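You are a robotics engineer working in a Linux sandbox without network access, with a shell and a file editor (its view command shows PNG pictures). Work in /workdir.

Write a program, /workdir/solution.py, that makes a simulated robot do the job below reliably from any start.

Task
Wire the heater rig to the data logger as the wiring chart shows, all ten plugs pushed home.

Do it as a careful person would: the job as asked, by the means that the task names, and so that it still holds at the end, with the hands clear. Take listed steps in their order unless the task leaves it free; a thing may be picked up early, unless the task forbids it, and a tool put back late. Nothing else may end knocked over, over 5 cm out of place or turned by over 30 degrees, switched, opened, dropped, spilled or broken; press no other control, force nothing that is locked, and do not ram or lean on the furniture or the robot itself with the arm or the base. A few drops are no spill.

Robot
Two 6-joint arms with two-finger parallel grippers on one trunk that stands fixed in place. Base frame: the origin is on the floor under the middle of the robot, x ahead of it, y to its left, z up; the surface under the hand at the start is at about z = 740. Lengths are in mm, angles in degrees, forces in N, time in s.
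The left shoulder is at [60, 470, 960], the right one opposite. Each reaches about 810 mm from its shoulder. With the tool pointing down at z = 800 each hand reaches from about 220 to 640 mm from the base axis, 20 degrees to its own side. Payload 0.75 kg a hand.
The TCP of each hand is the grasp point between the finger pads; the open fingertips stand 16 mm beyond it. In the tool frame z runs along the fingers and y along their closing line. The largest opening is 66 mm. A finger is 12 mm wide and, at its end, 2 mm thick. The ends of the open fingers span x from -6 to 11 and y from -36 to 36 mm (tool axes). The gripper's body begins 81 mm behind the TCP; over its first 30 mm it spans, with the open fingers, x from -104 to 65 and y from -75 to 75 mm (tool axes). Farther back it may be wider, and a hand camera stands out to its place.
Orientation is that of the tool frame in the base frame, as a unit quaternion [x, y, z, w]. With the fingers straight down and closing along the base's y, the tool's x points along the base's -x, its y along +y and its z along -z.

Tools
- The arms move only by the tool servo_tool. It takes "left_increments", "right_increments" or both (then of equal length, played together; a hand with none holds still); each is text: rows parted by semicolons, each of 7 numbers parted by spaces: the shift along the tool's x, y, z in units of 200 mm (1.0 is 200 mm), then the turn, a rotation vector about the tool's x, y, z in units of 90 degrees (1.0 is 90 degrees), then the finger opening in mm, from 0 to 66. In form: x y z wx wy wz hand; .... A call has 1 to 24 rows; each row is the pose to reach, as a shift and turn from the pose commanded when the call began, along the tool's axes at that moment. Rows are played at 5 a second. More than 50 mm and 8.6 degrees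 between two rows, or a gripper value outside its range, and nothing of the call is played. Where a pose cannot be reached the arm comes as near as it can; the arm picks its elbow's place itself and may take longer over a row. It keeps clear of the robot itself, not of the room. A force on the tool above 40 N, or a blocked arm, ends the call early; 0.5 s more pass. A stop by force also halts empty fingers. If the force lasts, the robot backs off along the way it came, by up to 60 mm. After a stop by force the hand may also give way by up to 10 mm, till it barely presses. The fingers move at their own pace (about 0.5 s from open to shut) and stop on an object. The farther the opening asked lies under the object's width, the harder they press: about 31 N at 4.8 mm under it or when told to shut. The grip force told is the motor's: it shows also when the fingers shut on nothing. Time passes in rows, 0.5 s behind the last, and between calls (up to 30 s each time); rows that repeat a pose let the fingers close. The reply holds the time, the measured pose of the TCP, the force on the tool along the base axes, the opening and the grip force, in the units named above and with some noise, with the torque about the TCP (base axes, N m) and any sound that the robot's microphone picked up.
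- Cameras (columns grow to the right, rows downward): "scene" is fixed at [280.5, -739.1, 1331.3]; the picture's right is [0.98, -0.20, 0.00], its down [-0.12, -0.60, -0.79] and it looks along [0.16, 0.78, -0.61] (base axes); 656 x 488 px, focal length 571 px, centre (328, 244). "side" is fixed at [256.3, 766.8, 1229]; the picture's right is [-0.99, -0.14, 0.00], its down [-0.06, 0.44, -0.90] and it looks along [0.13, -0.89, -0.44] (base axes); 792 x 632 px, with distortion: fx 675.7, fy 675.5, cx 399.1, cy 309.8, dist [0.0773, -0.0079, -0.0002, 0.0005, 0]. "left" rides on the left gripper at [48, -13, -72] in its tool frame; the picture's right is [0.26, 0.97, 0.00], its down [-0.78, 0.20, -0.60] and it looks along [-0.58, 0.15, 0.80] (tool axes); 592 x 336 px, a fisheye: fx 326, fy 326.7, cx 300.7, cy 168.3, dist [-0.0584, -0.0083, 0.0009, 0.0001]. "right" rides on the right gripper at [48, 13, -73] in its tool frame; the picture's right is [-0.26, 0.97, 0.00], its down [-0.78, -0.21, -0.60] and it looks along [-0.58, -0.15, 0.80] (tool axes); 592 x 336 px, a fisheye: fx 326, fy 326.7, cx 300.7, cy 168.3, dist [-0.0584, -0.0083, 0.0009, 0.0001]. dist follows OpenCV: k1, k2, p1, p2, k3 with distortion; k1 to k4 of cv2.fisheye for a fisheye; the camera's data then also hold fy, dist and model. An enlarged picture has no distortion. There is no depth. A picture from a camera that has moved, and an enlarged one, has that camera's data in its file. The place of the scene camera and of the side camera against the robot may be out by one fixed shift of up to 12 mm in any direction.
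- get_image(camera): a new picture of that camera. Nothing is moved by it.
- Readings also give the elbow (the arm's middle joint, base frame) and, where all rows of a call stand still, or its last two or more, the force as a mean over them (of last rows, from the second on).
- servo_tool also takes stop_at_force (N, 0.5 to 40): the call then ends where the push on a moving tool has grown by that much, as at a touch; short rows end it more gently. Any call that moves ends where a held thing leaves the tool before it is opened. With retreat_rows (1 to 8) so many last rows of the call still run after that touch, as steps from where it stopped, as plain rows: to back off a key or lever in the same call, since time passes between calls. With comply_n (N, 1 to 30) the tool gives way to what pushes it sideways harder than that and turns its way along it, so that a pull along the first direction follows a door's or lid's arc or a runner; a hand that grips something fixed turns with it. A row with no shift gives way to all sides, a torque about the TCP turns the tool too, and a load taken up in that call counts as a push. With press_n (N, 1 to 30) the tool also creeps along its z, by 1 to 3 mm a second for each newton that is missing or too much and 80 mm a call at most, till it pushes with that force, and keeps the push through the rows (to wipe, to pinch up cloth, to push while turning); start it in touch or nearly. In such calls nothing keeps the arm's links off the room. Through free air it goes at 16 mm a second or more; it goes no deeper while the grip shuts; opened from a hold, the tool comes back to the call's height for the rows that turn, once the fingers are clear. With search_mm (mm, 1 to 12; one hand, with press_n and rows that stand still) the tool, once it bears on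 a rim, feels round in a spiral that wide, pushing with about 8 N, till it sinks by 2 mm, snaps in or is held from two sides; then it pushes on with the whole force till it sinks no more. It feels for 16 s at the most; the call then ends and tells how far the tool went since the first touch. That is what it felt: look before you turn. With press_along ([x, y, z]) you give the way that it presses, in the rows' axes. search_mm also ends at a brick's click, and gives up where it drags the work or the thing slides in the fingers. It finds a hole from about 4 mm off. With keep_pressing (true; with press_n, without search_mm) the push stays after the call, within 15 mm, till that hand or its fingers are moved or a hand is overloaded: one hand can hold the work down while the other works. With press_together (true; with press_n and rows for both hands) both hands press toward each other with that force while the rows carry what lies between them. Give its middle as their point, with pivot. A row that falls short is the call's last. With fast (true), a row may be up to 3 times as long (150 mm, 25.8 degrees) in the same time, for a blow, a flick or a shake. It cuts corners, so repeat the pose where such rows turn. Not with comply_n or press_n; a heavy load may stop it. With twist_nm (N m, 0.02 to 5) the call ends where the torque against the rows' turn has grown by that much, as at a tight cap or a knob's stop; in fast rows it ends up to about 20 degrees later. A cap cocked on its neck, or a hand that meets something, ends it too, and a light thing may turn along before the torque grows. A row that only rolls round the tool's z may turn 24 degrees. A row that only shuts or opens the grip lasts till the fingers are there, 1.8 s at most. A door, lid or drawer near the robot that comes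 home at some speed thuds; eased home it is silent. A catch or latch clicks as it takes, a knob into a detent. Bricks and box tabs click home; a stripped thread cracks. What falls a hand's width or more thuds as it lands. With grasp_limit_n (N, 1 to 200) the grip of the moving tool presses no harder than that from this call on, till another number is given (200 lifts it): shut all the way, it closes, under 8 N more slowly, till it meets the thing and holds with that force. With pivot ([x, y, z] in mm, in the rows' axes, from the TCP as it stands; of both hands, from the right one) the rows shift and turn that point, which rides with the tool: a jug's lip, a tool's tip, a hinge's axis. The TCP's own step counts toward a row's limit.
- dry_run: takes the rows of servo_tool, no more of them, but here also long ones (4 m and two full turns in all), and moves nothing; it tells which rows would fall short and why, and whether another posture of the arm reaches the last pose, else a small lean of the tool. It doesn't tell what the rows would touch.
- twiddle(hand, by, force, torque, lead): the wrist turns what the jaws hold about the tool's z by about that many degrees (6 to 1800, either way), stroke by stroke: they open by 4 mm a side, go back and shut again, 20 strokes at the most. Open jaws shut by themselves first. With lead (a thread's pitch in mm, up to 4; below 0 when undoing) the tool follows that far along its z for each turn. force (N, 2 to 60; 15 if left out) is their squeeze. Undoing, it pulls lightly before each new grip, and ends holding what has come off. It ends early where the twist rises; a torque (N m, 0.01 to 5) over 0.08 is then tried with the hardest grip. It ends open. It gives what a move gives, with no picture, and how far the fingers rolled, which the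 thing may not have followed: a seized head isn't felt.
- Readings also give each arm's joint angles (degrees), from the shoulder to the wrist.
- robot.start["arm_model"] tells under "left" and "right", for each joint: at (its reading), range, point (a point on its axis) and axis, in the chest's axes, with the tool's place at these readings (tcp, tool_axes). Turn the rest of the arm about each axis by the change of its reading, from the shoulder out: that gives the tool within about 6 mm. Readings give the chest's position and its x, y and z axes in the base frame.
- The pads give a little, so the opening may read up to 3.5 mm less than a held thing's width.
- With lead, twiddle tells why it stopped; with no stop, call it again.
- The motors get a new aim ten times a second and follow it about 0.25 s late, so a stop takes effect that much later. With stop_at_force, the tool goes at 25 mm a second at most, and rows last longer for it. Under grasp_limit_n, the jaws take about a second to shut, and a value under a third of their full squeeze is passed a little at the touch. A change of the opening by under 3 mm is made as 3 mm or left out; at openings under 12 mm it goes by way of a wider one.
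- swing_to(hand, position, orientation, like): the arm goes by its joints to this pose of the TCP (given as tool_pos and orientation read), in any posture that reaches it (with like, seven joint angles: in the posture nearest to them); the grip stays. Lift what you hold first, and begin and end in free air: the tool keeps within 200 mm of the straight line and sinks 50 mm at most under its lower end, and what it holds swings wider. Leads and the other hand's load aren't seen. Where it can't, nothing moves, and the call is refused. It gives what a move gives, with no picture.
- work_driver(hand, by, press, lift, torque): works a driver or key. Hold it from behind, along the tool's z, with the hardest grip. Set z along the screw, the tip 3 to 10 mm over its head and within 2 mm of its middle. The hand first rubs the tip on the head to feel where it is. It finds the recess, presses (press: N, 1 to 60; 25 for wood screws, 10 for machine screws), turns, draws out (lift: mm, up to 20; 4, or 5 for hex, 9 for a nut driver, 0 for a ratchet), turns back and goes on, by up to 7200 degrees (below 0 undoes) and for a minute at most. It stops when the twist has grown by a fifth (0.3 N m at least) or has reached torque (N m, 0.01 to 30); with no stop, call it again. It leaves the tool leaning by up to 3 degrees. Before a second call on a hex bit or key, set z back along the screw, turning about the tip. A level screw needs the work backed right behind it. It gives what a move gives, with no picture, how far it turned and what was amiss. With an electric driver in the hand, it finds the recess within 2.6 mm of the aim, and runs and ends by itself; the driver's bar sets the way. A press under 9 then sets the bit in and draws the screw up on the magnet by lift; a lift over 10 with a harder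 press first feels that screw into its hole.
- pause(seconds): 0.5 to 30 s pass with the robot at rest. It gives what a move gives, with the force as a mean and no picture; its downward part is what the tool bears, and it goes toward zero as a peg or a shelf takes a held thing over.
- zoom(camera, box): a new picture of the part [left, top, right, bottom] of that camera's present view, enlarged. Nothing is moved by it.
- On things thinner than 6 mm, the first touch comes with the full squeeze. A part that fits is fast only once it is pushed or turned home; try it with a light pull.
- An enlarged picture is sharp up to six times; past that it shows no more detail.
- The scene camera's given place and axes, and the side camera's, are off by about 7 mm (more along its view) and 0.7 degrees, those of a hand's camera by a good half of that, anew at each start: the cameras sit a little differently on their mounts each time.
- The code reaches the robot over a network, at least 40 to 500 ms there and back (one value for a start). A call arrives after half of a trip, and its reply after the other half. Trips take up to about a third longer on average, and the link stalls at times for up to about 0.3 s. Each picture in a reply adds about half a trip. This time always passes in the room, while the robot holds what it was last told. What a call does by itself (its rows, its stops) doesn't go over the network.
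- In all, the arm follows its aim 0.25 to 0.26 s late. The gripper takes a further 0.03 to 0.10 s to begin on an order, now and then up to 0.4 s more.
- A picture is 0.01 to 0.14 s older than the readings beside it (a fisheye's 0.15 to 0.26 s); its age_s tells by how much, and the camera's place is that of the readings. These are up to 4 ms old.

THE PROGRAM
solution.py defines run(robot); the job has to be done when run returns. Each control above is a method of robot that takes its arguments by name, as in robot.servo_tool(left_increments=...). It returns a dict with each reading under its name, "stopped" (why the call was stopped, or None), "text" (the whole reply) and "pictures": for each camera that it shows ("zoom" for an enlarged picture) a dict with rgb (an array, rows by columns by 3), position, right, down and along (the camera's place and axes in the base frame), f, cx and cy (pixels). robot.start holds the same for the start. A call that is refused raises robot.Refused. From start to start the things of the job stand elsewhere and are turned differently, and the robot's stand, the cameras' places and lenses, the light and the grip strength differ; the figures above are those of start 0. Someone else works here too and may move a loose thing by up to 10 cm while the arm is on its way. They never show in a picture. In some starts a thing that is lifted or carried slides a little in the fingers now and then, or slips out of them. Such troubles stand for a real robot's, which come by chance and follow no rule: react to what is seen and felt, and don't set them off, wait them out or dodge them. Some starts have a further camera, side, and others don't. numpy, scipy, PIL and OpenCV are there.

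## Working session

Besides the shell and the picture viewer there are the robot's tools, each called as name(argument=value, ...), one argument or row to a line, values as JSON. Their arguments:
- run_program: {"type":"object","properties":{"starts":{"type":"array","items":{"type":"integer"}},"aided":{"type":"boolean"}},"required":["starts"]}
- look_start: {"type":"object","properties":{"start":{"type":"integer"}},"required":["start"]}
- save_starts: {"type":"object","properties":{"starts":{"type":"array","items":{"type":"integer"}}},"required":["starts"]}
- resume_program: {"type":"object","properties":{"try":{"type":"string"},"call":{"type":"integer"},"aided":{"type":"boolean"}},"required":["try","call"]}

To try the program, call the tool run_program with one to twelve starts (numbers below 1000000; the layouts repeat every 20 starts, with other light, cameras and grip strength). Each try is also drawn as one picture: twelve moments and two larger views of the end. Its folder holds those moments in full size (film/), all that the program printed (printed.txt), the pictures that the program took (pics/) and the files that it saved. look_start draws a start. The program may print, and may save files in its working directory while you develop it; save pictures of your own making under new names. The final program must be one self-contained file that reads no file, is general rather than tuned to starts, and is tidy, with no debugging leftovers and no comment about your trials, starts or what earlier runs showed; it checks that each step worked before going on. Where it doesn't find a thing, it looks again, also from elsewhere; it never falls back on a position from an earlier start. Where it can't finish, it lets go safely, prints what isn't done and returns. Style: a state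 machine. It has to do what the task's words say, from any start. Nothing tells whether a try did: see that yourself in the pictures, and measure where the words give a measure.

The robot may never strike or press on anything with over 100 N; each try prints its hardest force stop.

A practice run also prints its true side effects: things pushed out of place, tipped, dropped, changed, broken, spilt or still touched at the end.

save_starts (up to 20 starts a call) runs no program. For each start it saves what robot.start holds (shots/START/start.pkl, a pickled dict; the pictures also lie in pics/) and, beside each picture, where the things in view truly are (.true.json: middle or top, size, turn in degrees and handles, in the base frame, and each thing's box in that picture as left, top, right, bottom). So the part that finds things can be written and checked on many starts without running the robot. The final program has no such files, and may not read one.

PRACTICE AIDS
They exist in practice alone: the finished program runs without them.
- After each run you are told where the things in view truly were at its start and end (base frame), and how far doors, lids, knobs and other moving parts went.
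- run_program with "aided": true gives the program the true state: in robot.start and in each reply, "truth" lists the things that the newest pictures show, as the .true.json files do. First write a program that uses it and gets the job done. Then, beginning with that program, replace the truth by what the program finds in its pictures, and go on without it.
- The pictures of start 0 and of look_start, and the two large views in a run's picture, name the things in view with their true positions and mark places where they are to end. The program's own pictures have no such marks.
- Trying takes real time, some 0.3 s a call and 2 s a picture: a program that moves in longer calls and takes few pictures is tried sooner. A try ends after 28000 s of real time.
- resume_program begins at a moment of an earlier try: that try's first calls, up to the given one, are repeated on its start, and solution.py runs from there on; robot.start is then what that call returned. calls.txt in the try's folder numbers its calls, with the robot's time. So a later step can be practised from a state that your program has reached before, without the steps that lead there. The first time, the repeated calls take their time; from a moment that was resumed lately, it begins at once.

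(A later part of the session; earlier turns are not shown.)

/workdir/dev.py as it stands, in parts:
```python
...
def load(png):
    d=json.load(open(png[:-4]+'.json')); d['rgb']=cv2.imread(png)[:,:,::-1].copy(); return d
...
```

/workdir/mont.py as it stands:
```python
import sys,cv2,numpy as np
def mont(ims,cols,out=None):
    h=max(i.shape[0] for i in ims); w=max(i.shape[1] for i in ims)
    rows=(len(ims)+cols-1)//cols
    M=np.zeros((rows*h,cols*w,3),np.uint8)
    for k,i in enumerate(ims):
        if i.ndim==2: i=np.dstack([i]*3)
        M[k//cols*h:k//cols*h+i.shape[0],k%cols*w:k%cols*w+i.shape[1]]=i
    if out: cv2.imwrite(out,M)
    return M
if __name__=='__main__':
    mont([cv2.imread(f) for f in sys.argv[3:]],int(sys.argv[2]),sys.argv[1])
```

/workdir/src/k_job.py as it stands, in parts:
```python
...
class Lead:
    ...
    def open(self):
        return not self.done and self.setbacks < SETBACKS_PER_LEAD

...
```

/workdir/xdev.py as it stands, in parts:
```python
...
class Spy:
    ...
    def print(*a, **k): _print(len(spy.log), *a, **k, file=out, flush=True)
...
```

```bash
cd /workdir && cat src/b_edges.py src/c_plug.py src/d_face.py
```

```text
# ---------------------------------------------------------------- fitting a model's edges to a picture

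class Edges:
    """Points on a model's edges. The cue is higher on the side that inward points to (either side if it is 0)."""

    def __init__(self, points=(), tangents=(), inward=(), cue=0):
        self.points = np.reshape(points, (-1, 3))
        self.tangents = np.broadcast_to(np.reshape(tangents, (-1, 3)), self.points.shape)
        self.inward = np.broadcast_to(np.reshape(inward, (-1, 3)), self.points.shape)
        self.cue = np.broadcast_to(cue, len(self.points))

    @staticmethod
    def line(a, b, inward, cue, step=1.0, margin=0.4):
        a, b = np.asarray(a, float), np.asarray(b, float)
        length = norm(b - a)
        along = np.linspace(margin, length - margin, max(2, int(length / step)))
        return Edges(a + along[:, None] * unit(b - a), unit(b - a), inward, cue)

    @staticmethod
    def ring(centre, radius, cue, count=12):
        """A circle about the x axis whose inside has more of the cue."""
        turn = np.linspace(0, 2 * np.pi, count, endpoint=False)
        out = np.c_[0 * turn, np.cos(turn), np.sin(turn)]
        return Edges(centre + radius * out, np.cross([1, 0, 0], out), -out, cue)

    @staticmethod
    def join(parts):
        fields = ("points", "tangents", "inward", "cue")
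        return Edges(*(np.concatenate([getattr(part, name) for part in parts]) for name in fields))

    def __getitem__(self, keep):
        return Edges(self.points[keep], self.tangents[keep], self.inward[keep], self.cue[keep])

    def __len__(self):
        return len(self.points)


class Sighting:
    """Where the edges of a model, taken to be at some pose, are found in a picture."""

    def __init__(self, picture, pose, edges, reach_mm, hidden=None):
        pixels = picture.project(apply(pose, edges.points))
        keep = picture.inside(pixels, 4)
        if hidden is not None:
            keep[keep] = ~hidden[np.rint(pixels[keep, 1]).astype(int), np.rint(pixels[keep, 0]).astype(int)]
        edges, pixels = edges[keep], pixels[keep]
        self.picture, self.expected = picture, len(edges)
        self.edges, self.pixels, self.normals = edges, pixels, pixels
        self.scale = picture.focal[0] / norm(pose[:3, 3] - picture.eye)
        if not len(edges):
            return
        along = unit(picture.project(apply(pose, edges.points + 0.1 * edges.tangents)) - pixels)
        normals = along[:, ::-1] * [1, -1]
        side = ((picture.project(apply(pose, edges.points + 0.1 * edges.inward)) - pixels) * normals).sum(1)
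        normals = normals * np.where(side > 0, -1, 1)[:, None]
        reach = max(2.0, reach_mm * self.scale)
        offsets = np.arange(-np.ceil(reach) - 2, np.ceil(reach) + 2.1, 0.5)

        def profile(image, middle, steps):
            line = middle[:, None] + steps[None, :, None] * normals[:, None]
            return sum(sample(image, line + k * along[:, None]) for k in (-1.5, 0, 1.5)) / 3

        rows = np.arange(len(edges))
        cue = profile(picture.cues, pixels, offsets)[rows, :, edges.cue]
        drop = cue[:, :-6] - cue[:, 6:]
        unsigned = norm(edges.inward) == 0
        drop[unsigned] = np.abs(drop[unsigned])
        least = np.where(unsigned, 0.03, 0.07)[:, None]
        peak = (drop[:, 1:-1] >= drop[:, :-2]) & (drop[:, 1:-1] > drop[:, 2:]) & (drop[:, 1:-1] > least)
        offsets = offsets[4:-4]
        score = peak * np.sqrt(np.clip(drop[:, 1:-1], 0, 0.6)) * np.exp(-0.5 * (offsets / reach) ** 2)
        pixels = pixels + offsets[score.argmax(1)][:, None] * normals
        colours = profile(picture.rgb, pixels, np.arange(-2.5, 2.6, 0.5))
        step = colours[:, :2].mean(1) - colours[:, -2:].mean(1)
        share = ((colours - colours[:, -2:].mean(1, keepdims=True)) * step[:, None]).sum(2)
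        share = np.clip(share / np.maximum((step ** 2).sum(1), 1e-6)[:, None], 0, 1)
        pixels = pixels + ((share.mean(1) - 0.5) * 5.5)[:, None] * normals
        found = score.max(1) > 0
        self.edges, self.pixels, self.normals = edges[found], pixels[found], normals[found]

    def misfit(self, pose):
        """How far each point lies from its edge, in pixels."""
        return ((self.picture.project(apply(pose, self.edges.points)) - self.pixels) * self.normals).sum(1)

    def agreeing(self, pose):
        return int((np.abs(self.misfit(pose)) < max(0.7, 0.12 * self.scale)).sum())


def fit_pose(picture, start, edges_of, reaches, prior=None, spread=(20, 20, 20, 10, 10, 10), hidden=None):
    """Fits a pose by ever shorter searches for its edges; gives it with the share and count of points that agree."""
    pose, prior = start, start if prior is None else prior
    spread = np.asarray(spread, float)
    for reach in reaches:
        seen = Sighting(picture, pose, edges_of(pose), reach, hidden)
        if len(seen.edges) < 8:
            return pose, 0.0, 0
        noise = max(0.4, 0.05 * seen.scale, 0.25 * reach * seen.scale)
        for _ in range(4):
            misfit = seen.misfit(pose)
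            slope = np.array([seen.misfit(pose @ twist(0.01 * e)) - misfit for e in np.eye(6)]).T / 0.01
            weight = 0.25 / (noise ** 2 + misfit ** 2) * (np.abs(misfit) < 4 * noise)
            matrix = slope.T @ (slope * weight[:, None]) + np.diag(spread ** -2)
            pull = slope.T @ (misfit * weight) + untwist(inv(prior) @ pose) / spread ** 2
            pose = pose @ twist(-np.linalg.solve(matrix, pull))
    count = seen.agreeing(pose)
    return pose, count / seen.expected, count


def fill_hull(mask, pixels):
    hull = cv2.convexHull(np.clip(np.rint(pixels), -1e4, 1e4).astype(np.int32))
    cv2.fillConvexPoly(mask, hull, 1)


def cover(picture, bodies, margin=4):
    """The pixels that are hidden already or by these convex bodies, each given by its corners."""
    mask = np.zeros((picture.height, picture.width), np.uint8)
    for corners in bodies:
        if ((corners - picture.eye) @ picture.pose[:3, 2]).min() > 10:
            fill_hull(mask, picture.project(corners))
    return picture.hidden | (cv2.dilate(mask, disc(margin)) > 0)


def disc(radius):
    return cv2.getStructuringElement(cv2.MORPH_ELLIPSE, (2 * radius + 1,) * 2)


def in_view(picture, points):
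    """Whether each point lies within the picture and is not hidden."""
    pixels = picture.project(points)
    return picture.inside(pixels) & (sample(picture.hidden.astype(np.uint8), pixels[None])[0] == 0)


# ---------------------------------------------------------------- the plugs

class PlugShape:
    """A plug: a chamfered block behind x = 0 with pins along x, z to the side of the K, and a black boot behind."""

    def __init__(self, name, cue, length, width, height, chamfer, pin_length, pins, boot):
        self.name, self.cue, self.pins, self.pin_length = name, cue, pins, pin_length
        self.length, self.width, self.height, self.chamfer, self.boot = length, width, height, chamfer, boot
        half = np.array([length, width, height]) / 2
        self.middle = np.array([-length / 2, 0, 0])
        self.corners = self.middle + np.array([np.array(signs) * (half - chamfer * (1 - axis))
                                               for signs in itertools.product((-1, 1), repeat=3)
                                               for axis in np.eye(3)])
        planes = np.unique(np.round(ConvexHull(self.corners).equations, 5), axis=0)
        on_plane = np.abs(self.corners @ planes[:, :3].T + planes[:, 3]) < 1e-2
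        self.sides = [(self.corners[i], self.corners[j], planes[on_plane[i] & on_plane[j]])
                      for i, j in itertools.combinations(range(len(self.corners)), 2)
                      if (on_plane[i] & on_plane[j]).sum() == 2]
        self.boot_points = np.concatenate([Edges.ring(np.array([-length, 0, 0]), boot[0], DARK).points,
                                           Edges.ring(np.array([-length - boot[2], 0, 0]), boot[1], DARK).points])

    def sideways(self):
        """The same plug when it lies on its side."""
        return PlugShape(self.name, self.cue, self.length, self.height, self.width, self.chamfer,
                         self.pin_length, ((0, self.pins[0][1]),), self.boot)

    def outline(self):
        """Points that enclose the body, the boot and the pins."""
        tips = [(self.pin_length, y + dy * radius, dz * radius)
                for y, radius in self.pins for dy in (-1, 1) for dz in (-1, 1)]
        return np.concatenate([self.corners, self.boot_points, tips])

    def edges(self, eye, creases):
        """The edges seen from this point of the plug's frame: the outline, the boot and, if asked, the creases."""
        parts = []
        for a, b, planes in self.sides:
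            facing = planes[:, :3] @ unit(eye - (a + b) / 2)
            if facing.max() > 0 > facing.min():
                parts.append(Edges.line(a, b, self.middle - (a + b) / 2, self.cue, 0.7))
            if creases and norm(b - a) > 5 and (facing.min() > 0.2 or facing.max() > 0 and a[0] + b[0] > -5):
                parts.append(Edges.line(a, b, np.zeros(3), DARK, 1.0, 0.8))
        body = Edges.join(parts)
        body = body[~self.behind_boot(eye, body.points)]
        wide, narrow, length = self.boot
        if eye[0] > -self.length:
            return body
        across = unit(np.cross([1, 0, 0], eye))
        foot = Edges.ring(np.array([-self.length, 0, 0]), wide, DARK, 24)
        parts = [body, foot[foot.inward @ unit(eye * [0, 1, 1]) < -0.1]]
        for side in (across, -across):
            parts.append(Edges.line([-self.length, 0, 0] + wide * side,
                                    [-self.length - length, 0, 0] + narrow * side, -side, DARK, 1.0, 1.0))
        return Edges.join(parts)

    def behind_boot(self, eye, points):
        reach = np.linspace(0, 25, 26)[None, :, None]
        path = points[:, None] + reach * unit(eye - points)[:, None]
        back = -self.length - path[..., 0]
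        radius = np.interp(back, [0, self.boot[2]], self.boot[:2]) + 0.5
        return ((back > 0) & (norm(path[..., 1:]) < radius)).any(1)

    def fit(self, picture, start, reaches=(3, 2, 1), **options):
        """The plug's pose from its outline, then sharpened by its creases."""
        def edges_of(creases):
            return lambda pose: self.edges(apply(inv(pose), picture.eye), creases)

        options.setdefault("prior", start)
        pose, share, count = fit_pose(picture, start, edges_of(False), reaches + (0.6,), **options)
        if share > 0.3:
            pose = fit_pose(picture, pose, edges_of(True), (0.5, 0.3, 0.3), **options)[0]
            seen = Sighting(picture, pose, edges_of(False)(pose), 0.4, options.get("hidden"))
            share = seen.agreeing(pose) / max(seen.expected, 1)
        return pose, share


THERMOCOUPLE = PlugShape("yellow", YELLOW, 34, 25, 13, 1.5, 13, ((5.55, 2.0), (-5.55, 2.4)), (4.05, 2.75, 10))
HEATER = PlugShape("red", RED, 34, 14, 13, 2.0, 10, ((0, 2.75),), (4.05, 2.75, 10))
FAN = PlugShape("blue", BLUE, 34, 14, 13, 2.0, 14, ((0, 1.75),), (4.05, 2.75, 10))
SHAPES = (THERMOCOUPLE, HEATER, FAN)


# ---------------------------------------------------------------- the socket panels

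TABLE_Z = 740.0
UP = np.array([0.0, 0.0, 1.0])
SOCKET_PITCH = 45.0
SOCKET_HEIGHT = 36.0
PATCH_HALF_HEIGHT = 9.0
PATCH_THICKNESS = 0.3


def blobs(picture, cue, least_area):
    """The middles of the patches of one colour, largest first."""
    mask = (picture.cues[..., cue] > picture.levels[cue]).astype(np.uint8)
    outlines = cv2.findContours(mask, cv2.RETR_EXTERNAL, cv2.CHAIN_APPROX_SIMPLE)[0]
    found = []
    for outline in sorted(outlines, key=cv2.contourArea, reverse=True):
        area = cv2.contourArea(outline)
        if area > max(least_area, 0.8 * cv2.contourArea(cv2.convexHull(outline))):
            m = cv2.moments(outline)
            found.append(np.array([m["m10"], m["m01"]]) / m["m00"])
    return found


class Panel:
    """The front of a box: the origin is its middle socket, x goes into the box, y to the left, z up."""

    def __init__(self, name, sockets, blocks):
        self.name, self.labels, self.shapes = name, list(sockets), list(sockets.values())
        self.blocks = np.array(blocks, float)
        self.pose = None
        self.lettering = {}
        patches, holes = [], []
        for index, shape in enumerate(self.shapes):
            middle = self.socket(index)[:3, 3]
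            half = shape.width / 2 + (1.5 if shape is THERMOCOUPLE else 2.0)
            corners = middle + np.array([(-PATCH_THICKNESS, y * half, z * PATCH_HALF_HEIGHT)
                                         for y, z in ((-1, -1), (1, -1), (1, 1), (-1, 1))])
            patches += [Edges.line(a, b, (middle - (a + b) / 2) * [0, 1, 1], shape.cue)
                        for a, b in zip(corners, np.roll(corners, 1, 0))]
            holes += [Edges.ring(middle + [0, y, 0], radius + 0.55, DARK, 16) for y, radius in shape.pins]
        self.patches, self.holes = Edges.join(patches), Edges.join(holes)

    @staticmethod
    def socket(index):
        return shift(y=SOCKET_PITCH * (2 - index))

    def contrast(self, picture, poses, hidden=None):
        """For each pose, how many points of the patches' borders have their colour inside and not outside."""
        edges = self.patches[::2]
        values, seen = [], True
        for depth in (1.8, -1.8):
            pixels = picture.project(np.array([apply(T, edges.points + depth * unit(edges.inward)) for T in poses]))
            values.append(sample(picture.cues, pixels)[:, np.arange(len(edges)), edges.cue])
            seen = seen & picture.inside(pixels)
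            if hidden is not None:
                seen = seen & (sample(hidden.astype(np.uint8), pixels) == 0)
        return (np.clip((values[0] - values[1]) / 0.2, 0, 1) * seen).sum(1)

    def find(self, picture, hidden=None):
        """The panel's pose from pairs of colour patches, with the share of all its borders that agree."""
        spots = {cue: blobs(picture, cue, 12)[:10] for cue in picture.levels}
        guesses = []
        for a, b in itertools.combinations(range(len(self.shapes)), 2):
            for pair in itertools.product(spots[self.shapes[a].cue], spots[self.shapes[b].cue]):
                rays = picture.rays(np.array(pair))
                if rays[:, 0].min() < 0.1 or np.array_equal(*pair):
                    continue
                rays = rays / rays[:, :1]
                across = rays[0] - rays[1]
                roll = np.degrees(np.arctan2(across[2], across[1]))
                place = picture.eye + rays[0] * SOCKET_PITCH * (b - a) / norm(across)
                if abs(roll) < 15 and abs(place[2] - TABLE_Z - SOCKET_HEIGHT) < 50:
                    guesses.append(frame(place, roll=roll) @ inv(self.socket(a)))
        if not guesses:
            return None, 0.0
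        fits = [fit_pose(picture, guesses[k], lambda _: self.patches, (5, 4, 3, 2, 1, 0.6, 0.5), hidden=hidden)
                for k in np.argsort(-self.contrast(picture, guesses, hidden))[:4]]
        pose, _, count = max(fits, key=lambda fit: fit[2])
        return pose, count / len(self.patches)

    def track(self, picture, start, reach, hidden=None, spread=(8, 8, 8, 2, 2, 2)):
        """The panel's pose near a known one, with the count of border and lettering points that agree."""
        steps = np.arange(-np.ceil(reach / 2), np.ceil(reach / 2) + 1) * 2
        guesses = [start @ shift(0, y, z) for y in steps for z in steps]
        nearness = np.array([np.hypot(y, z) for y in steps for z in steps]) * 0.1
        best = guesses[np.argmax(self.contrast(picture, guesses, hidden) - nearness)]
        options = dict(prior=start, spread=spread, hidden=hidden)
        marks = Edges.join([self.patches, self.holes])
        pose = fit_pose(picture, best, lambda _: marks, (3, 2, 1.2), **options)[0]
        marks = Edges.join([marks] + list(self.lettering.values()))
        pose, _, count = fit_pose(picture, pose, lambda _: marks, (1.0, 0.6, 0.4, 0.3), **options)
        return pose, count

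    def learn_lettering(self, picture, pose, hidden):
        """Keeps the outlines of the labels that this picture shows whole, as further edges to track."""
        for index in range(len(self.shapes)):
            middle = self.socket(index)[1, 3]
            y, z = np.meshgrid(middle + np.arange(-21, 21, 0.2), np.arange(15, 32, 0.2))
            grid = np.stack([0 * y, y, z], -1)
            pixels = picture.project(apply(pose, grid))
            if index in self.lettering or not picture.inside(pixels).all() or sample(hidden.astype(np.uint8), pixels).any():
                continue
            grey = cv2.GaussianBlur(sample(picture.rgb, pixels).mean(2), (0, 0), 1.0)
            slope_z, slope_y = np.gradient(grey)
            level = (np.percentile(grey, 4) + np.percentile(grey, 96)) / 2
            outlines = cv2.findContours((grey > level).astype(np.uint8), cv2.RETR_LIST, cv2.CHAIN_APPROX_NONE)[0]
            u, v = np.concatenate([outline[::9, 0] for outline in outlines]).T
            slope = np.c_[0 * u, slope_y[v, u], slope_z[v, u]]
            keep = norm(slope) > 0.5 * np.percentile(norm(slope), 90)
            points = grid[v, u] + 0.2 * unit(slope) * ((level - grey[v, u]) / np.maximum(norm(slope), 1e-3))[:, None]
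            self.lettering[index] = Edges(points, np.cross([1, 0, 0], unit(slope)), -unit(slope), DARK)[keep]


def make_panels():
    case = [((0, -120, -40), (110, 120, 46)), ((4, -130, -40), (110, 130, -32))]
    heat_sink = [((10, 35, 40), (90, 115, 100))]
    rig = Panel("heater rig", {"BASE": THERMOCOUPLE, "FIN": THERMOCOUPLE, "AIR": THERMOCOUPLE,
                               "HEATER": HEATER, "FAN": FAN}, case + heat_sink)
    logger = Panel("data logger", {"CH 1": THERMOCOUPLE, "CH 2": THERMOCOUPLE, "CH 3": THERMOCOUPLE,
                                   "TACHO": FAN, "24 V": HEATER}, case)
    return rig, logger
```

```bash
cd /workdir && cat src/e_kin.py src/f_fingers.py src/i_calib.py xdev.py dev.py; ls; ls runs 2>/dev/null
```

```text
# ---------------------------------------------------------------- the arms

class Chain:
    """The kinematics of one arm, over its six joints that move."""

    def __init__(self, model, chest):
        self.used = [k for k, (low, high) in enumerate(model["range"]) if high > low]
        self.at = np.array(model["at"])[self.used]
        self.low, self.high = np.array(model["range"])[self.used].T
        self.points = apply(chest, np.array(model["point"])[self.used])
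        self.axes = unit(np.array(model["axis"])[self.used]) @ chest[:3, :3].T
        self.tool = np.eye(4)
        self.tool[:3, :3] = Rotation.from_matrix(np.array(model["tool_axes"]).T).as_matrix()
        self.tool[:3, 3] = model["tcp"]
        self.tool = chest @ self.tool

    def forward(self, joints):
        """The tool's pose, and its shift (mm) and turn (degrees) in base axes for a degree of each joint."""
        T, points, axes = np.eye(4), [], []
        for point, axis, turn in zip(self.points, self.axes, joints - self.at):
            points.append(apply(T, point))
            axes.append(T[:3, :3] @ axis)
            step = twist(np.r_[0, 0, 0, axis * turn])
            step[:3, 3] = point - step[:3, :3] @ point
            T = T @ step
        T = T @ self.tool
        return T, np.c_[np.radians(np.cross(axes, T[:3, 3] - points)), axes].T

    def solve(self, pose, joints):
        """The joint angles near the given ones that reach a pose, or None."""
        weight = np.array([1, 1, 1, 3, 3, 3.0])
        for _ in range(40):
            T, jacobian = self.forward(joints)
            error = difference(pose, T) * weight
            if norm(error) < 0.01:
                return joints
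            A = jacobian * weight[:, None]
            step = np.linalg.solve(A.T @ A + 0.01 * np.eye(6), A.T @ error)
            joints = np.clip(joints + step * min(1.0, 20 / np.abs(step).max()), self.low, self.high)
        return None


def difference(A, B):
    """The shift (mm) and turn (degrees), in base axes, that take pose B to pose A."""
    return np.r_[A[:3, 3] - B[:3, 3], np.degrees(cv2.Rodrigues(A[:3, :3] @ B[:3, :3].T)[0].ravel())]


def hand_pose(position, yaw, tilt):
    """The tool with its fingers down, their tips swung forward by tilt, facing this yaw."""
    return frame(position, yaw) @ frame(pitch=180 - tilt)


# ---------------------------------------------------------------- the fingers

FINGER_LENGTH = 16.0


def finger_lines(gap, side):
    """A fingertip's corners (far, near, outer) in the tool frame, and the ways its far and outer edges run back."""
    far, near = np.array([[-1.8, side * gap / 2, FINGER_LENGTH], [8.2, side * gap / 2, FINGER_LENGTH]])
    return far, near, near + [0, side * 1.8, 0], np.array([-0.354, side * 0.098, -1]), np.array([0.192, side * 0.459, -1])


def finger_edges(gap):
    parts = []
    for side in (1, -1):
        far, near, outer, far_edge, outer_edge = finger_lines(gap, side)
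        parts += [Edges.line(far, far + 38 * far_edge, [1, side, 0], DARK, 1.3, 2.0),
                  Edges.line(outer, outer + 23 * outer_edge, [-1, 0, 0], DARK, 1.0, 2.0),
                  Edges.line(near, far, [0, side, -0.3], DARK, 0.6, 0.8)]
    return Edges.join(parts)


def finger_mask(picture, tool, gap, margin=4):
    """The pixels that the fingers hide."""
    mask = np.zeros((picture.height, picture.width), np.uint8)
    for side in (1, -1):
        far, near, outer, far_edge, outer_edge = finger_lines(gap, side)
        for back in range(0, 80, 10):
            corners = [(far + k * far_edge, near + k * outer_edge * [1, 0, 1], outer + k * outer_edge)
                       for k in (back, back + 10)]
            fill_hull(mask, picture.project(apply(tool, np.concatenate(corners))))
    return cv2.dilate(mask, np.ones((2 * margin + 1,) * 2, np.uint8)) > 0


# ---------------------------------------------------------------- calibration

OFFSET_SPREAD = np.array([1.0, 0.7, 1.0, 2.5, 2.0, 2.5])


def view_pose(hand, point, distance, yaw, tilt):
    """The pose from which the hand's camera looks at a point between the open fingers."""
    pose = hand_pose([0, 0, 0], yaw, tilt)
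    eye = hand.camera[:3, 3]
    pose[:3, 3] = point - apply(pose, eye + distance * unit(np.array([0, 0, 8.0]) - eye))
    return pose


def calibrate_mount(hand):
    """Finds how the camera really sits on the gripper from the outline of the open fingers."""
    picture = hand.look(hand.pose[:3, 3], 90)
    edges = finger_edges(hand.gap)
    starts = [hand.pose @ shift(x, y) for x in (0, -6, 6) for y in (0, -6, 6)]
    fits = [fit_pose(picture, start, lambda _: edges, (7, 5, 3, 2, 1, 0.6), hand.pose, (5, 5, 5, 0.4, 0.4, 0.4))
            for start in starts]
    fingers, share, _ = max(fits, key=lambda fit: fit[1])
    if share > 0.7:
        hand.camera = inv(fingers) @ picture.pose
    return share > 0.7


class PanelView:
    """The sockets of a panel as one hand saw them, in the tool's frame."""

    def __init__(self, hand, panel, picture, pose):
        sockets = apply(pose, [panel.socket(index)[:3, 3] for index in range(len(panel.shapes))])
        pixels = picture.project(sockets)
        seen = picture.inside(pixels, 20) & (sample(picture.hidden.astype(np.uint8), pixels[None])[0] == 0)
        self.hand, self.panel, self.joints, self.indices = hand, panel, hand.joints, np.flatnonzero(seen)
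        self.picture = picture
        self.sockets, self.eye = apply(inv(hand.pose), sockets[seen]), apply(inv(hand.pose), picture.eye)

    def learn_lettering(self):
        picture = self.picture
        picture.pose = self.hand.chain.forward(self.joints + self.hand.offsets)[0] @ self.hand.camera
        pose = self.panel.track(picture, self.panel.pose, 3, picture.hidden, (3, 3, 3, 0.3, 0.05, 0.3))[0]
        self.panel.learn_lettering(picture, pose, picture.hidden)

    def misfit(self, offsets, panel_pose):
        tool = self.hand.chain.forward(self.joints + offsets)[0]
        error = apply(inv(tool) @ panel_pose, [self.panel.socket(i)[:3, 3] for i in self.indices]) - self.sockets
        rays = unit(self.sockets - self.eye)
        depth = (error * rays).sum(1, keepdims=True)
        across = error - rays * depth
        return np.r_[across.mean(0) / 0.5, (across - across.mean(0)).ravel() / 0.3,
                     depth.mean() / 1.5, (depth - depth.mean()).ravel() / 1.5]


def calibrate_arms(hands, panels, views):
    """Fits the joints' zero errors and the panels' places so that all views agree."""
    def unpack(x):
        poses = [frame([px, py, TABLE_Z + SOCKET_HEIGHT], yaw) for px, py, yaw in x[12:].reshape(-1, 3)]
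        return dict(zip(hands, x[:12].reshape(2, 6))), dict(zip(panels, poses))

    def misfit(x):
        offsets, poses = unpack(x)
        parts = [view.misfit(offsets[view.hand], poses[view.panel]) for view in views]
        for hand in hands:
            drift = hand.chain.forward(hand.joints)[1][:3] @ offsets[hand]
            parts += [offsets[hand] / OFFSET_SPREAD, drift / 8]
        return np.concatenate(parts)

    start = np.concatenate([hand.offsets for hand in hands]
                           + [[*panel.pose[:2, 3], angles(panel.pose)[0]] for panel in panels])
    fit = least_squares(misfit, start, loss="soft_l1", f_scale=2.0, max_nfev=20)
    offsets, poses = unpack(fit.x)
    for hand in hands:
        hand.offsets = offsets[hand]
    for panel in panels:
        panel.pose = poses[panel]
    return np.sqrt(np.mean(fit.fun ** 2))


import pickle, time, copy
np.set_printoptions(precision=1, suppress=True, linewidth=200)
_print = print
class Spy:
    def __init__(s, robot): s.r = robot; s.log = []; s.start = robot.start; s.Refused = robot.Refused
    def __getattr__(s, n):
        if n.startswith('__'): raise AttributeError(n)
        def f(**k):
            r = getattr(s.r, n)(**k); q = dict(r)
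            if q.get('pictures'): q['pictures'] = {c: {a: b for a, b in p.items() if a != 'rgb'} for c, p in r['pictures'].items()}
            s.log.append((n, k, q))
            for l in r['text'].split('\n'):
                if n == 'servo_tool' and not l.startswith(('left_', 'right_', 'chest', 'clock', 'heard: click', 'left joints', 'right joints', 'stops so')): print('  !', l[:200])
            return r
        return f
LOOKS = {}
def run(robot):
    global print
    spy = Spy(robot); out = open('trace.txt', 'w'); t0 = time.time()
    def print(*a, **k): _print(len(spy.log), *a, **k, file=out, flush=True)
    job = Job(spy)
    look = Hand.look
    def look_(hand, *a, **k):
        p = look(hand, *a, **k)
        LOOKS[len(spy.log)] = dict(hand=hand.name, tool=hand.pose, gap=hand.gap, pose=p.pose.copy(), panels=[q.pose for q in job.panels.values()],
            ends=[(e.label, e.home, e.in_hand, e.face, e.roll, e.plug and e.plug.pose) for l in job.leads for e in l.ends], end=job.end and job.end.label)
        return p
    Hand.look = look_
    for name in STATES.split():
        def wrap_(f, name=name):
            def g():
                print('==', name, round(time.time() - t0), round(time.process_time()), job.end.label if job.end else '')
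                r = f()
                if name == 'survey':
                    for h in job.hands: print('  loose', [(p.kind.name[0] + '' * (p.kind is p.shape) + 's' * (p.kind is not p.shape), *p.middle.round().astype(int).tolist(), round(angles(p.pose)[0]), round(float(p.rating), 2)) for p in job.loose.get(h, [])])
                return r
            g.__name__ = name; return g
        if hasattr(job, name): setattr(job, name, wrap_(getattr(job, name)))
    try: MAIN(job)
    except Exception:
        import traceback; print(traceback.format_exc()); _print('CRASH')
    finally:
        pickle.dump((robot.start, spy.log), open('log.pkl', 'wb')); pickle.dump(LOOKS, open('looks.pkl', 'wb'))
        _print('home', sum(e.home for l in job.leads for e in l.ends), 'setbacks', job.setbacks, 'real s', round(time.time() - t0))
STATES = 'calibrate survey choose fetch pair carry insert push check regrip inspect recover give_up finish'
def MAIN(job): job.run()
import json,glob,pickle,cv2,numpy as np
from scipy.spatial.transform import Rotation as Rot
from scipy.optimize import least_squares
from mont import mont
np.set_printoptions(precision=2,suppress=True,linewidth=170)
def load(png):
    d=json.load(open(png[:-4]+'.json')); d['rgb']=cv2.imread(png)[:,:,::-1].copy(); return d
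def src(g,*names):
    import glob
    for f in sorted(glob.glob('/workdir/src/*.py')):
        if not names or f.split('/')[-1][0] in names: exec(compile(open(f).read(),f,'exec'),g)
def tool(r,h):
    T=np.eye(4); T[:3,:3]=Rot.from_quat(r[h+'_orientation']).as_matrix(); T[:3,3]=r[h+'_tool_pos']; return T
def draw(p,sets,k=1,crop=None):
    im=cv2.resize(np.clip(p.rgb[:,:,::-1],0,255).astype(np.uint8),None,fx=k,fy=k,interpolation=cv2.INTER_CUBIC)
    allp=[]
    for P,c in sets:
        U=(p.project(P)+.5)*k-.5 if np.shape(P)[-1]==3 else (P+.5)*k-.5
        allp.append(U.reshape(-1,2))
        for u in U.reshape(-1,2):
            if abs(u).max()<1e4: cv2.circle(im,(int(u[0]*16),int(u[1]*16)),10,c,-1,cv2.LINE_AA,4)
    if crop:
        m=np.concatenate(allp); m=(m.min(0)+m.max(0))/2; im=cv2.getRectSubPix(im,(crop,crop),(float(round(m[0]))-.5,float(round(m[1]))-.5))
    return im
def truth(s):
    T={}
    for f in glob.glob(f'/workdir/shots/{s}/pics/*.true.json')+glob.glob(f'/workdir/shots/{s}/*.true.json'):
        d=json.load(open(f)); d=d if isinstance(d,list) else d.get('things',d)
        for t in d: T[json.dumps({k:v for k,v in t.items() if k!='box'})]=t
    return list(T.values())
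def pic(l,g):
    return g['Picture'](dict(rgb=l['rgb'],position=l['pose'][:3,3],right=l['pose'][:3,0],down=l['pose'][:3,1],along=l['pose'][:3,2],f=l['f'][0],cx=l['c'][0]+.5,cy=l['c'][1]+.5))
def runpics(d):
    """call number -> png"""
    calls=[l.split() for l in open(d+'/calls.txt')]
    n=[int(c[0]) for c in calls if c[-1] in('zoom','get_image')]
    f=[p for p in sorted(glob.glob(d+'/pics/*.png'),key=lambda p:int(p.split('/')[-1].split('_')[0])) if not p.split('/')[-1].startswith('000')]
    return dict(zip(n,f))
def show(d,calls,cols,out,size=420):
    P=runpics(d); ims=[]
    for c in calls:
        if c in P:
            im=cv2.imread(P[c]); k=size/max(im.shape[:2]); im=cv2.resize(im,None,fx=k,fy=k,interpolation=cv2.INTER_AREA)
            cv2.putText(im,str(c),(4,18),0,.6,(0,0,255),2); ims.append(im)
    mont(ims,cols,out)
def looks(d,g,calls=None):
    P=runpics(d); L=pickle.load(open(d+'/looks.pkl','rb')); out={}
    for c,l in L.items():
        if calls is not None and c not in calls: continue
        p=g['Picture'](load(P[c])); p.pose=l['pose']; p.hidden=g['finger_mask'](p,l['tool'],l['gap']); p.info=l; out[c]=p
    return out
dev.py
mont.py
pics
replay.py
runs
shots
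solution.py
src
start0
t.py
t2.py
t20.py
t21.py
t22.py
t23.py
t24.py
t25.py
t26.py
t27.py
t28.py
t29.py
t3.py
t30.py
t31.py
t32.py
t33.py
tr.py
v
x1.py
x2.py
x3.py
x4.py
x5.py
x6.py
xdev.py
xlib.py
002_start0
003_start0
003_start9
004_start0
005_start3
006_start0
006_start1
006_start2
006_start3
006_start4
006_start5
006_start6
006_start7
006_start8
006_start9
007_start7
007_start8
008_start7
008_start8
009_start0
010_start0
011_start0
012_start21
012_start22
012_start23
012_start24
012_start25
012_start26
012_start27
012_start28
012_start29
012_start30
012_start31
012_start32
013_start40
013_start42
013_start46
```

```bash
cd /workdir && cat tr.py; python3 tr.py 013_start42 | cut -c1-170 | head -330
```

```text
"""short view of a trace: tr.py RUN [from to]"""
import sys,re
L=open(sys.argv[1]+'/trace.txt').read().split('\n')
if len(sys.argv)>2:
    a,b=int(sys.argv[2]),int(sys.argv[3])
    for l in L:
        m=re.match(r'(\d+) ',l)
        if m and a<=int(m[1])<=b and '== ' not in l: print(re.sub(r'\s+',' ',l).replace('np.float64','')[:170])
else:
    out=[]
    for l in L:
        if re.match(r'\d+ (\w+: |connecting|not conn|all ten)',l) and 'pushed' not in l or 'Trace' in l or 'Error' in l or 'stopped' in l and '!' not in l: out.append(re.sub(r'\s+',' ',l)[:110])
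        elif 'pushed' in l: out.append(re.sub(r'pushed with |snapped home|,','',l).strip())
    print(' | '.join(out))Traceback (most recent call last):
  File "/workdir/tr.py", line 3, in <module>
    L=open(sys.argv[1]+'/trace.txt').read().split('\n')
      ~~~~^^^^^^^^^^^^^^^^^^^^^^^^^^
FileNotFoundError: [Errno 2] No such file or directory: '013_start42/trace.txt'
```

```bash
cd /workdir; python3 - <<'E'
import pickle
s,l=pickle.load(open('runs/013_start40/log.pkl','rb'))
print(s['arm_model']['left']['range'],s['arm_model']['right']['range'])
for n,k,r in l[200:203]: print(n,{a:(b if len(str(b))<100 else '...') for a,b in k.items()}); print(r['text'])
E
```

```text
[[-175.0, 175.0], [-104.0, 70.0], [0.0, 0.0], [2.0, 178.0], [-175.0, 175.0], [-105.0, 126.0], [-175.0, 175.0]] [[-175.0, 175.0], [-104.0, 70.0], [0.0, 0.0], [2.0, 178.0], [-175.0, 175.0], [-105.0, 126.0], [-175.0, 175.0]]
servo_tool {'right_increments': '...'}
clock: 293.6
left_tool_pos: [323.3, 332.9, 983.6]
left_orientation: [-0.25, 0.968, -0.021, -0.012]
left_wrist_force: [2.7, -1.2, 0.1]
left_torque: [-0.03, -0.03, 0.05]
left_finger_gap: 65.9
left_finger_force: 0.0
left_joint angles: [25.7, -10.0, 0.0, 116.0, 2.9, 73.6, 53.7]
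left_elbow: [65.9, 467.0, 1265.8]
right_tool_pos: [493.9, -260.5, 789.9]
right_orientation: [0.01, 0.976, 0.017, 0.217]
right_wrist_force: [-3.9, -2.3, 1.0]
right_torque: [-0.02, 0.03, 0.01]
right_finger_gap: 13.0
right_finger_force: 33.3
right_joint angles: [30.2, 29.8, 0.0, 107.4, -29.0, 22.7, 56.2]
right_elbow: [233.2, -368.9, 1191.2]
right joints allow a turn about the tool's z of: [120.0, -230.0]
chest position: [0.1, 0.0, 959.9]
chest axes: [[1.0, 0.0, 0.0], [0.0, 1.0, 0.0], [0.0, 0.0, 1.0]]
zoom {'camera': 'right', 'box': [162, 23, 455, 315]}
1.67 times; it has an f, cx and cy of its own
servo_tool {'right_increments': '...'}
clock: 294.7
left_tool_pos: [323.3, 332.9, 983.6]
left_orientation: [-0.25, 0.968, -0.021, -0.012]
left_wrist_force: [1.0, -0.2, -0.6]
left_torque: [0.0, -0.02, 0.02]
left_finger_gap: 65.9
left_finger_force: 0.0
left_joint angles: [25.7, -10.0, 0.0, 116.0, 2.9, 73.6, 53.7]
left_elbow: [65.9, 467.0, 1265.8]
right_tool_pos: [496.8, -263.9, 789.3]
right_orientation: [0.014, 0.977, 0.018, 0.211]
right_wrist_force: [-4.9, -2.2, 1.6]
right_torque: [0.02, -0.05, -0.06]
right_finger_gap: 13.0
right_finger_force: 32.7
right_joint angles: [29.4, 30.0, 0.0, 106.8, -26.6, 23.1, 53.7]
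right_elbow: [236.1, -371.0, 1190.0]
right joints allow a turn about the tool's z of: [120.0, -230.0]
chest position: [0.1, 0.0, 959.9]
chest axes: [[1.0, 0.0, 0.0], [0.0, 1.0, 0.0], [0.0, 0.0, 1.0]]
```

```bash
cd /workdir && python3 tr.py runs/013_start42; echo; python3 tr.py runs/013_start40;echo;  python3 tr.py runs/013_start46; echo; python3 tr.py runs/013_start40 40 215 | cut -c1-140
```

```text
42 connecting BASE to CH 2 | 90 BASE: 29 N | 123 CH 2: 29 N | 164 connecting HEATER to 24 V | 274 insert: the plug did not enter HEATER | 293 HEATER: 21 N | 316 24 V: 25 N | 326 connecting FAN to TACHO | 334 fetch: the fingers closed to 0.0 mm on the blue plug | 348 fetch: the fingers closed to 0.0 mm on the blue plug | 446 insert: the plug did not enter TACHO | 485 TACHO: 16 N | 539 FAN: 21 N | 549 connecting FIN to CH 3 | 643 insert: the plug did not enter CH 3 | 694 insert: the plug for CH 3 is not seen in the fingers | 778 insert: the plug did not enter CH 3 | 849 insert: the plug did not enter CH 3 | 930 insert: the plug did not enter CH 3 | 1001 insert: the plug did not enter CH 3 | 1086 insert: the plug did not enter CH 3 | 1157 insert: the plug did not enter CH 3 | 1178 connecting AIR to CH 1 | 1203 pair: stopped in row 6 (right hand): the force on the tool passed its limit at 40 N (the readings are fro | 1211 pair: stopped in row 6 (right hand): the force on the tool passed its limit at 40 N (the readings are fro | 1252 insert: the plug for CH 1 is not seen in the fingers | 1257 insert: the plug for CH 1 is not seen in the fingers | 1274 fetch: the yellow plug lies where the fingers cannot get at it | 1286 fetch: the yellow plug lies where the fingers cannot get at it | 1302 fetch: the yellow plug lies where the fingers cannot get at it | 1314 fetch: the yellow plug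 lies where the fingers cannot get at it | 1326 fetch: the yellow plug lies where the fingers cannot get at it | 1338 fetch: the yellow plug lies where the fingers cannot get at it | 1350 fetch: the yellow plug lies where the fingers cannot get at it | 1376 not connected: CH 3 to FIN, CH 1 to AIR

46 connecting FAN to TACHO | 99 TACHO: 21 N | 120 FAN: 21 N | 130 connecting HEATER to 24 V | 172 HEATER: 21 N | 216 24 V: 29 N | 226 connecting FIN to CH 3 | 294 CH 3: 25 N | 315 FIN: 21 N | 325 connecting BASE to CH 2 | 412 BASE: 25 N | 444 CH 2: 21 N | 454 connecting AIR to CH 1 | 498 CH 1: 21 N | 521 AIR: 25 N | 567 CH 2: 33 N no snap heard | 591 CH 2: 33 N no snap heard | 615 CH 2: 33 N no snap heard | 639 CH 2: 33 N no snap heard | 662 push: stopped in row 5 (right hand): the force on the tool passed its limit at 40 N (the readings are from | 689 CH 2: 33 N no snap heard | 695 choose: no whole lead was found | 700 choose: no whole lead was found | 705 choose: no whole lead was found | 710 choose: no whole lead was found | 715 choose: no whole lead was found | 720 choose: no whole lead was found | 725 choose: no whole lead was found | 730 choose: no whole lead was found | 735 choose: no whole lead was found | 740 choose: no whole lead was found | 745 choose: no whole lead was found | 750 choose: no whole lead was found | 755 choose: no whole lead was found | 760 choose: no whole lead was found | 765 choose: no whole lead was found | 770 choose: no whole lead was found | 775 choose: no whole lead was found | 780 choose: no whole lead was found | 785 choose: no whole lead was found | 790 choose: no whole lead was found | 795 choose: no whole lead was found | 800 choose: no whole lead was found | 805 choose: no whole lead was found | 810 choose: no whole lead was found | 815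 choose: no whole lead was found | 820 choose: no whole lead was found | 825 choose: no whole lead was found | 830 choose: no whole lead was found | 835 choose: no whole lead was found | 840 choose: no whole lead was found | 845 choose: no whole lead was found | 850 choose: no whole lead was found | 855 choose: no whole lead was found | 860 choose: no whole lead was found | 865 choose: no whole lead was found | 870 choose: no whole lead was found | 875 choose: no whole lead was found | 880 choose: no whole lead was found | 885 choose: no whole lead was found | 890 choose: no whole lead was found | 891 not connected: BASE to CH 2, CH 3 to FIN, CH 1 to AIR

16 calibrate: the left hand cannot reach [407. 56. 869.] | 62 connecting AIR to CH 1 | 75 fetch: the fingers closed to 0.0 mm on the yellow plug | 94 fetch: the fingers closed to 0.0 mm on the yellow plug | 109 fetch: the fingers closed to 0.0 mm on the yellow plug | 124 fetch: the fingers closed to 0.0 mm on the yellow plug | 140 fetch: the left hand cannot reach [404. 62. 760.] | 143 recover: the left hand cannot reach [335. 64. 863.] | 145 recover: the left hand cannot reach [321. 64. 891.] | 189 insert: the plug for AIR is not seen in the fingers | 198 insert: the plug for AIR is not seen in the fingers | 239 AIR: 29 N | 260 CH 1: 21 N | 270 connecting FAN to TACHO | 315 FAN: 25 N | 338 TACHO: 25 N | 348 connecting FIN to CH 3 | 414 CH 3: 21 N | 437 FIN: 25 N | 447 connecting HEATER to 24 V | 455 fetch: the left hand cannot reach [414. 60. 765.] | 482 fetch: the red plug is not where it was | 529 HEATER: 25 N | 572 24 V: 21 N | 582 connecting BASE to CH 2 | 622 CH 2: 21 N | 643 BASE: 21 N | 689 CH 2: 33 N no snap heard | 714 CH 2: 33 N no snap heard | 723 choose: no whole lead was found | 728 choose: no whole lead was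 found | 733 choose: no whole lead was found | 738 choose: no whole lead was found | 743 choose: no whole lead was found | 748 choose: no whole lead was found | 753 choose: no whole lead was found | 758 choose: no whole lead was found | 763 choose: no whole lead was found | 768 choose: no whole lead was found | 773 choose: no whole lead was found | 778 choose: no whole lead was found | 783 choose: no whole lead was found | 788 choose: no whole lead was found | 793 choose: no whole lead was found | 798 choose: no whole lead was found | 803 choose: no whole lead was found | 808 choose: no whole lead was found | 813 choose: no whole lead was found | 818 choose: no whole lead was found | 823 choose: no whole lead was found | 828 choose: no whole lead was found | 833 choose: no whole lead was found | 838 choose: no whole lead was found | 843 choose: no whole lead was found | 848 choose: no whole lead was found | 853 choose: no whole lead was found | 858 choose: no whole lead was found | 863 choose: no whole lead was found | 864 not connected: CH 3 to FIN, AIR to CH 1

46 loose [('y', 374, 276, 750, 94, 1.41), ('y', 311, 239, 749, 89, 1.36), ('y', 356, 165, 750, 91, 1.36), ('r', 488, 144, 748, 79, 1.45), ('
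46 loose [('y', 308, -259, 749, -90, 1.36), ('y', 323, -332, 748, -96, 1.28), ('y', 406, -218, 748, -86, 1.24), ('r', 419, -331, 745, -97, 1
46 connecting FAN to TACHO
48 grip 0.3 [21, 18, 0, 5.5, 1.4, True, False] roll 0 [ 464.9 -184. 747.4] [-87.3 0.1 -1.4]
51 near 0.91 [ 0.4 1.5 -0.2 0.7 0.3 -0.7]
53 near 0.91 [ 0. -0.3 -0. 0.2 0.1 -0. ]
55 down 0.8 [ 1.2 -0.7 0.8] [-1.6 -1.9 2.7]
58 shapes [0.96, 0.83] 13.0
62 grip 0.0 [21, 25, 0, 5.5, 1.4, True, False] roll 0 [448.7 310.3 747.8] [91.7 -0.1 1.2]
65 near 0.87 [-0. -0.8 -1.7 -1.1 0.3 0.3]
67 down 0.2 [-0.9 -0.1 0.2] [0.5 0.1 0.9]
70 shapes [1.0, 0.75] 13.0
74 slid [ 0.1 -0.1 0.4 -0.4 -2.3 -0.1]
74 TACHO [-29.6 -0.7 7.6] 0.95 0 [-4.4 -1.8 1.7]
76 TACHO [-15.8 -1.2 -1.6] 0.96 0 [-5.9 -2.5 1.4]
78 TACHO [-6.1 -0.7 1.4] 0.96 0 [-4.9 -3.4 2.5]
80 TACHO [-2.9 1.2 -1.6] 0.96 10 [-4.9 -3.6 1.3]
83 TACHO [ 2.9 -0. 0.6] 0.93 23 [-10. -0.9 -0.7]
87 TACHO [-18. -0.3 -2.2] 0.95 0 [-6.1 -3.5 1.6]
89 TACHO [-5.4 -0.7 -1.1] 0.94 0 [-5.6 -3. 1.6]
91 TACHO [-3.8 0.8 -0.3] 0.93 10 [-6.3 -2.2 1.4]
94 TACHO [7.2 0.1 0.5] 0.89 31 [-12.7 -2.7 0.7]
96 TACHO [9.8 0.1 0.5] 0.88 36 [-20.6 -2.6 0.4]
97 ! heard: snap
98 TACHO [13.5 0.2 0.6] 0.82 44 [-26.4 -3.6 0.5]
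99 TACHO: pushed with 21 N, snapped home
106 FAN [-28.8 -1.2 5.5] 0.97 0 [-3.5 4.7 0.5]
108 FAN [-15.7 2.6 -2.3] 0.97 0 [-7. 7.4 1.4]
110 FAN [-7.4 -0.4 -0.3] 0.99 0 [-6.4 7.3 2.4]
112 FAN [-2.8 -0.3 0.9] 0.97 0 [-6.5 9.1 1. ]
115 FAN [ 6.8 -0.7 -0.4] 0.97 0 [-14.4 6.6 -0.6]
117 FAN [ 9.2 -0.9 -0.2] 0.96 8 [-20.8 6.3 0.7]
118 ! heard: snap
119 FAN [13.7 -1. -0.5] 0.88 8 [-27.8 8.5 1.2]
120 FAN: pushed with 21 N, snapped home
130 loose [('y', 373, 277, 748, 94, 1.43), ('y', 310, 239, 750, 91, 1.39), ('y', 356, 164, 750, 92, 1.37), ('r', 486, 145, 746, 69, 1.41)]
130 loose [('y', 310, -258, 749, -90, 1.41), ('y', 324, -331, 746, -95, 1.4), ('y', 406, -218, 749, -86, 1.25), ('r', 419, -330, 746, -97, 1
130 connecting HEATER to 24 V
132 grip 0.4 [21, 18, 0, 5.5, 1.4, True, False] roll 0 [486.1 145.1 746. ] [69.6 -0.9 4. ]
135 near 0.83 [ 0.8 -1.3 -0.2 -1.9 0.8 0.6]
137 near 0.72 [-0.5 -0.1 0.3 -1.7 0.4 -0.1]
139 down 0.2 [0.6 2.7 0.2] [-7.1 6.6 2. ]
142 shapes [1.0, 0.88] 13.0
142 slid [ 3.9 -0.1 0.2 -0.3 -1. -0.3]
146 grip 0.1 [21, 25, 0, 5.5, 1.4, True, False] roll 0 [ 420. -330.2 747. ] [-96.8 0.7 -2.8]
149 near 0.82 [ 0.5 1. -0.5 0.8 -0.8 -0.5]
151 down 0.9 [ 0.1 -0.6 0.9] [-1. 0.3 6.7]
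154 shapes [0.96, 0.74] 13.0
158 HEATER [-29.9 2. 7.6] 0.97 0 [-6.4 5.6 0.8]
160 HEATER [-13.9 -2. -1.5] 0.9 0 [-5.1 3.5 1.9]
162 HEATER [-6.5 0.9 0.7] 0.94 0 [-7.2 6.8 0.7]
164 HEATER [-4. -0.4 0. ] 1.0 0 [-7. 5.9 2.3]
167 HEATER [ 4.7 -0.7 -0.4] 1.0 0 [-17.7 9.2 1.3]
169 HEATER [ 5.9 -0.8 0. ] 0.98 0 [-16.7 1.5 -5.8]
170 ! heard: snap
171 slid [-0.4 -0.2 -0.8 0.2 2. -0.4]
171 HEATER [ 9.9 -0.9 -0.2] 0.91 10 [-11.9 -8. -5.3]
172 HEATER: pushed with 21 N, snapped home
179 24 V [-31.1 4.5 6.5] 1.0 0 [-2.7 -1.3 1.5]
181 24 V [-15.7 -2.5 -2. ] 0.97 0 [-4.5 -2.3 1.7]
183 24 V [-6.1 1.3 -0.2] 0.94 11 [-4.4 -1.8 2.4]
185 24 V [-3.1 -1. -0.9] 0.99 0 [-5.3 -2.1 2.1]
188 24 V [ 2.9 -3.8 1.3] 1.0 0 [-15.1 -3.8 3.8]
192 24 V [-16.1 -1.1 -2.7] 0.99 0 [-5.6 -3.3 1.7]
194 24 V [-8.3 -0.5 -0. ] 1.0 0 [-4.1 -2.3 1.6]
196 24 V [-0.9 1.8 1.6] 0.91 12 [-3.9 -2.5 1.8]
200 24 V [-17.5 -0.9 -2.5] 0.99 0 [-4.8 -3. 1.9]
202 24 V [-5.5 1.7 1.7] 0.94 15 [-3.9 -2.3 1. ]
204 24 V [-2.8 -2. 0.4] 0.99 0 [-4.9 -2.2 1.6]
207 24 V [3.8 0.5 1.1] 0.93 11 [-13.4 -2.6 1.5]
209 24 V [ 6.3 0.1 -0.6] 0.9 11 [-17.5 -1.8 -1.7]
211 24 V [ 8.1 -0. -0.6] 0.87 11 [-24.6 -2.3 1.6]
213 24 V [ 9.4 -0.1 -0.5] 0.84 11 [-25.5 -2.1 0.1]
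214 ! heard: snap
215 24 V [11.6 -0.1 -0.2] 0.79 14 [-24.5 -0.5 -4.4]
```

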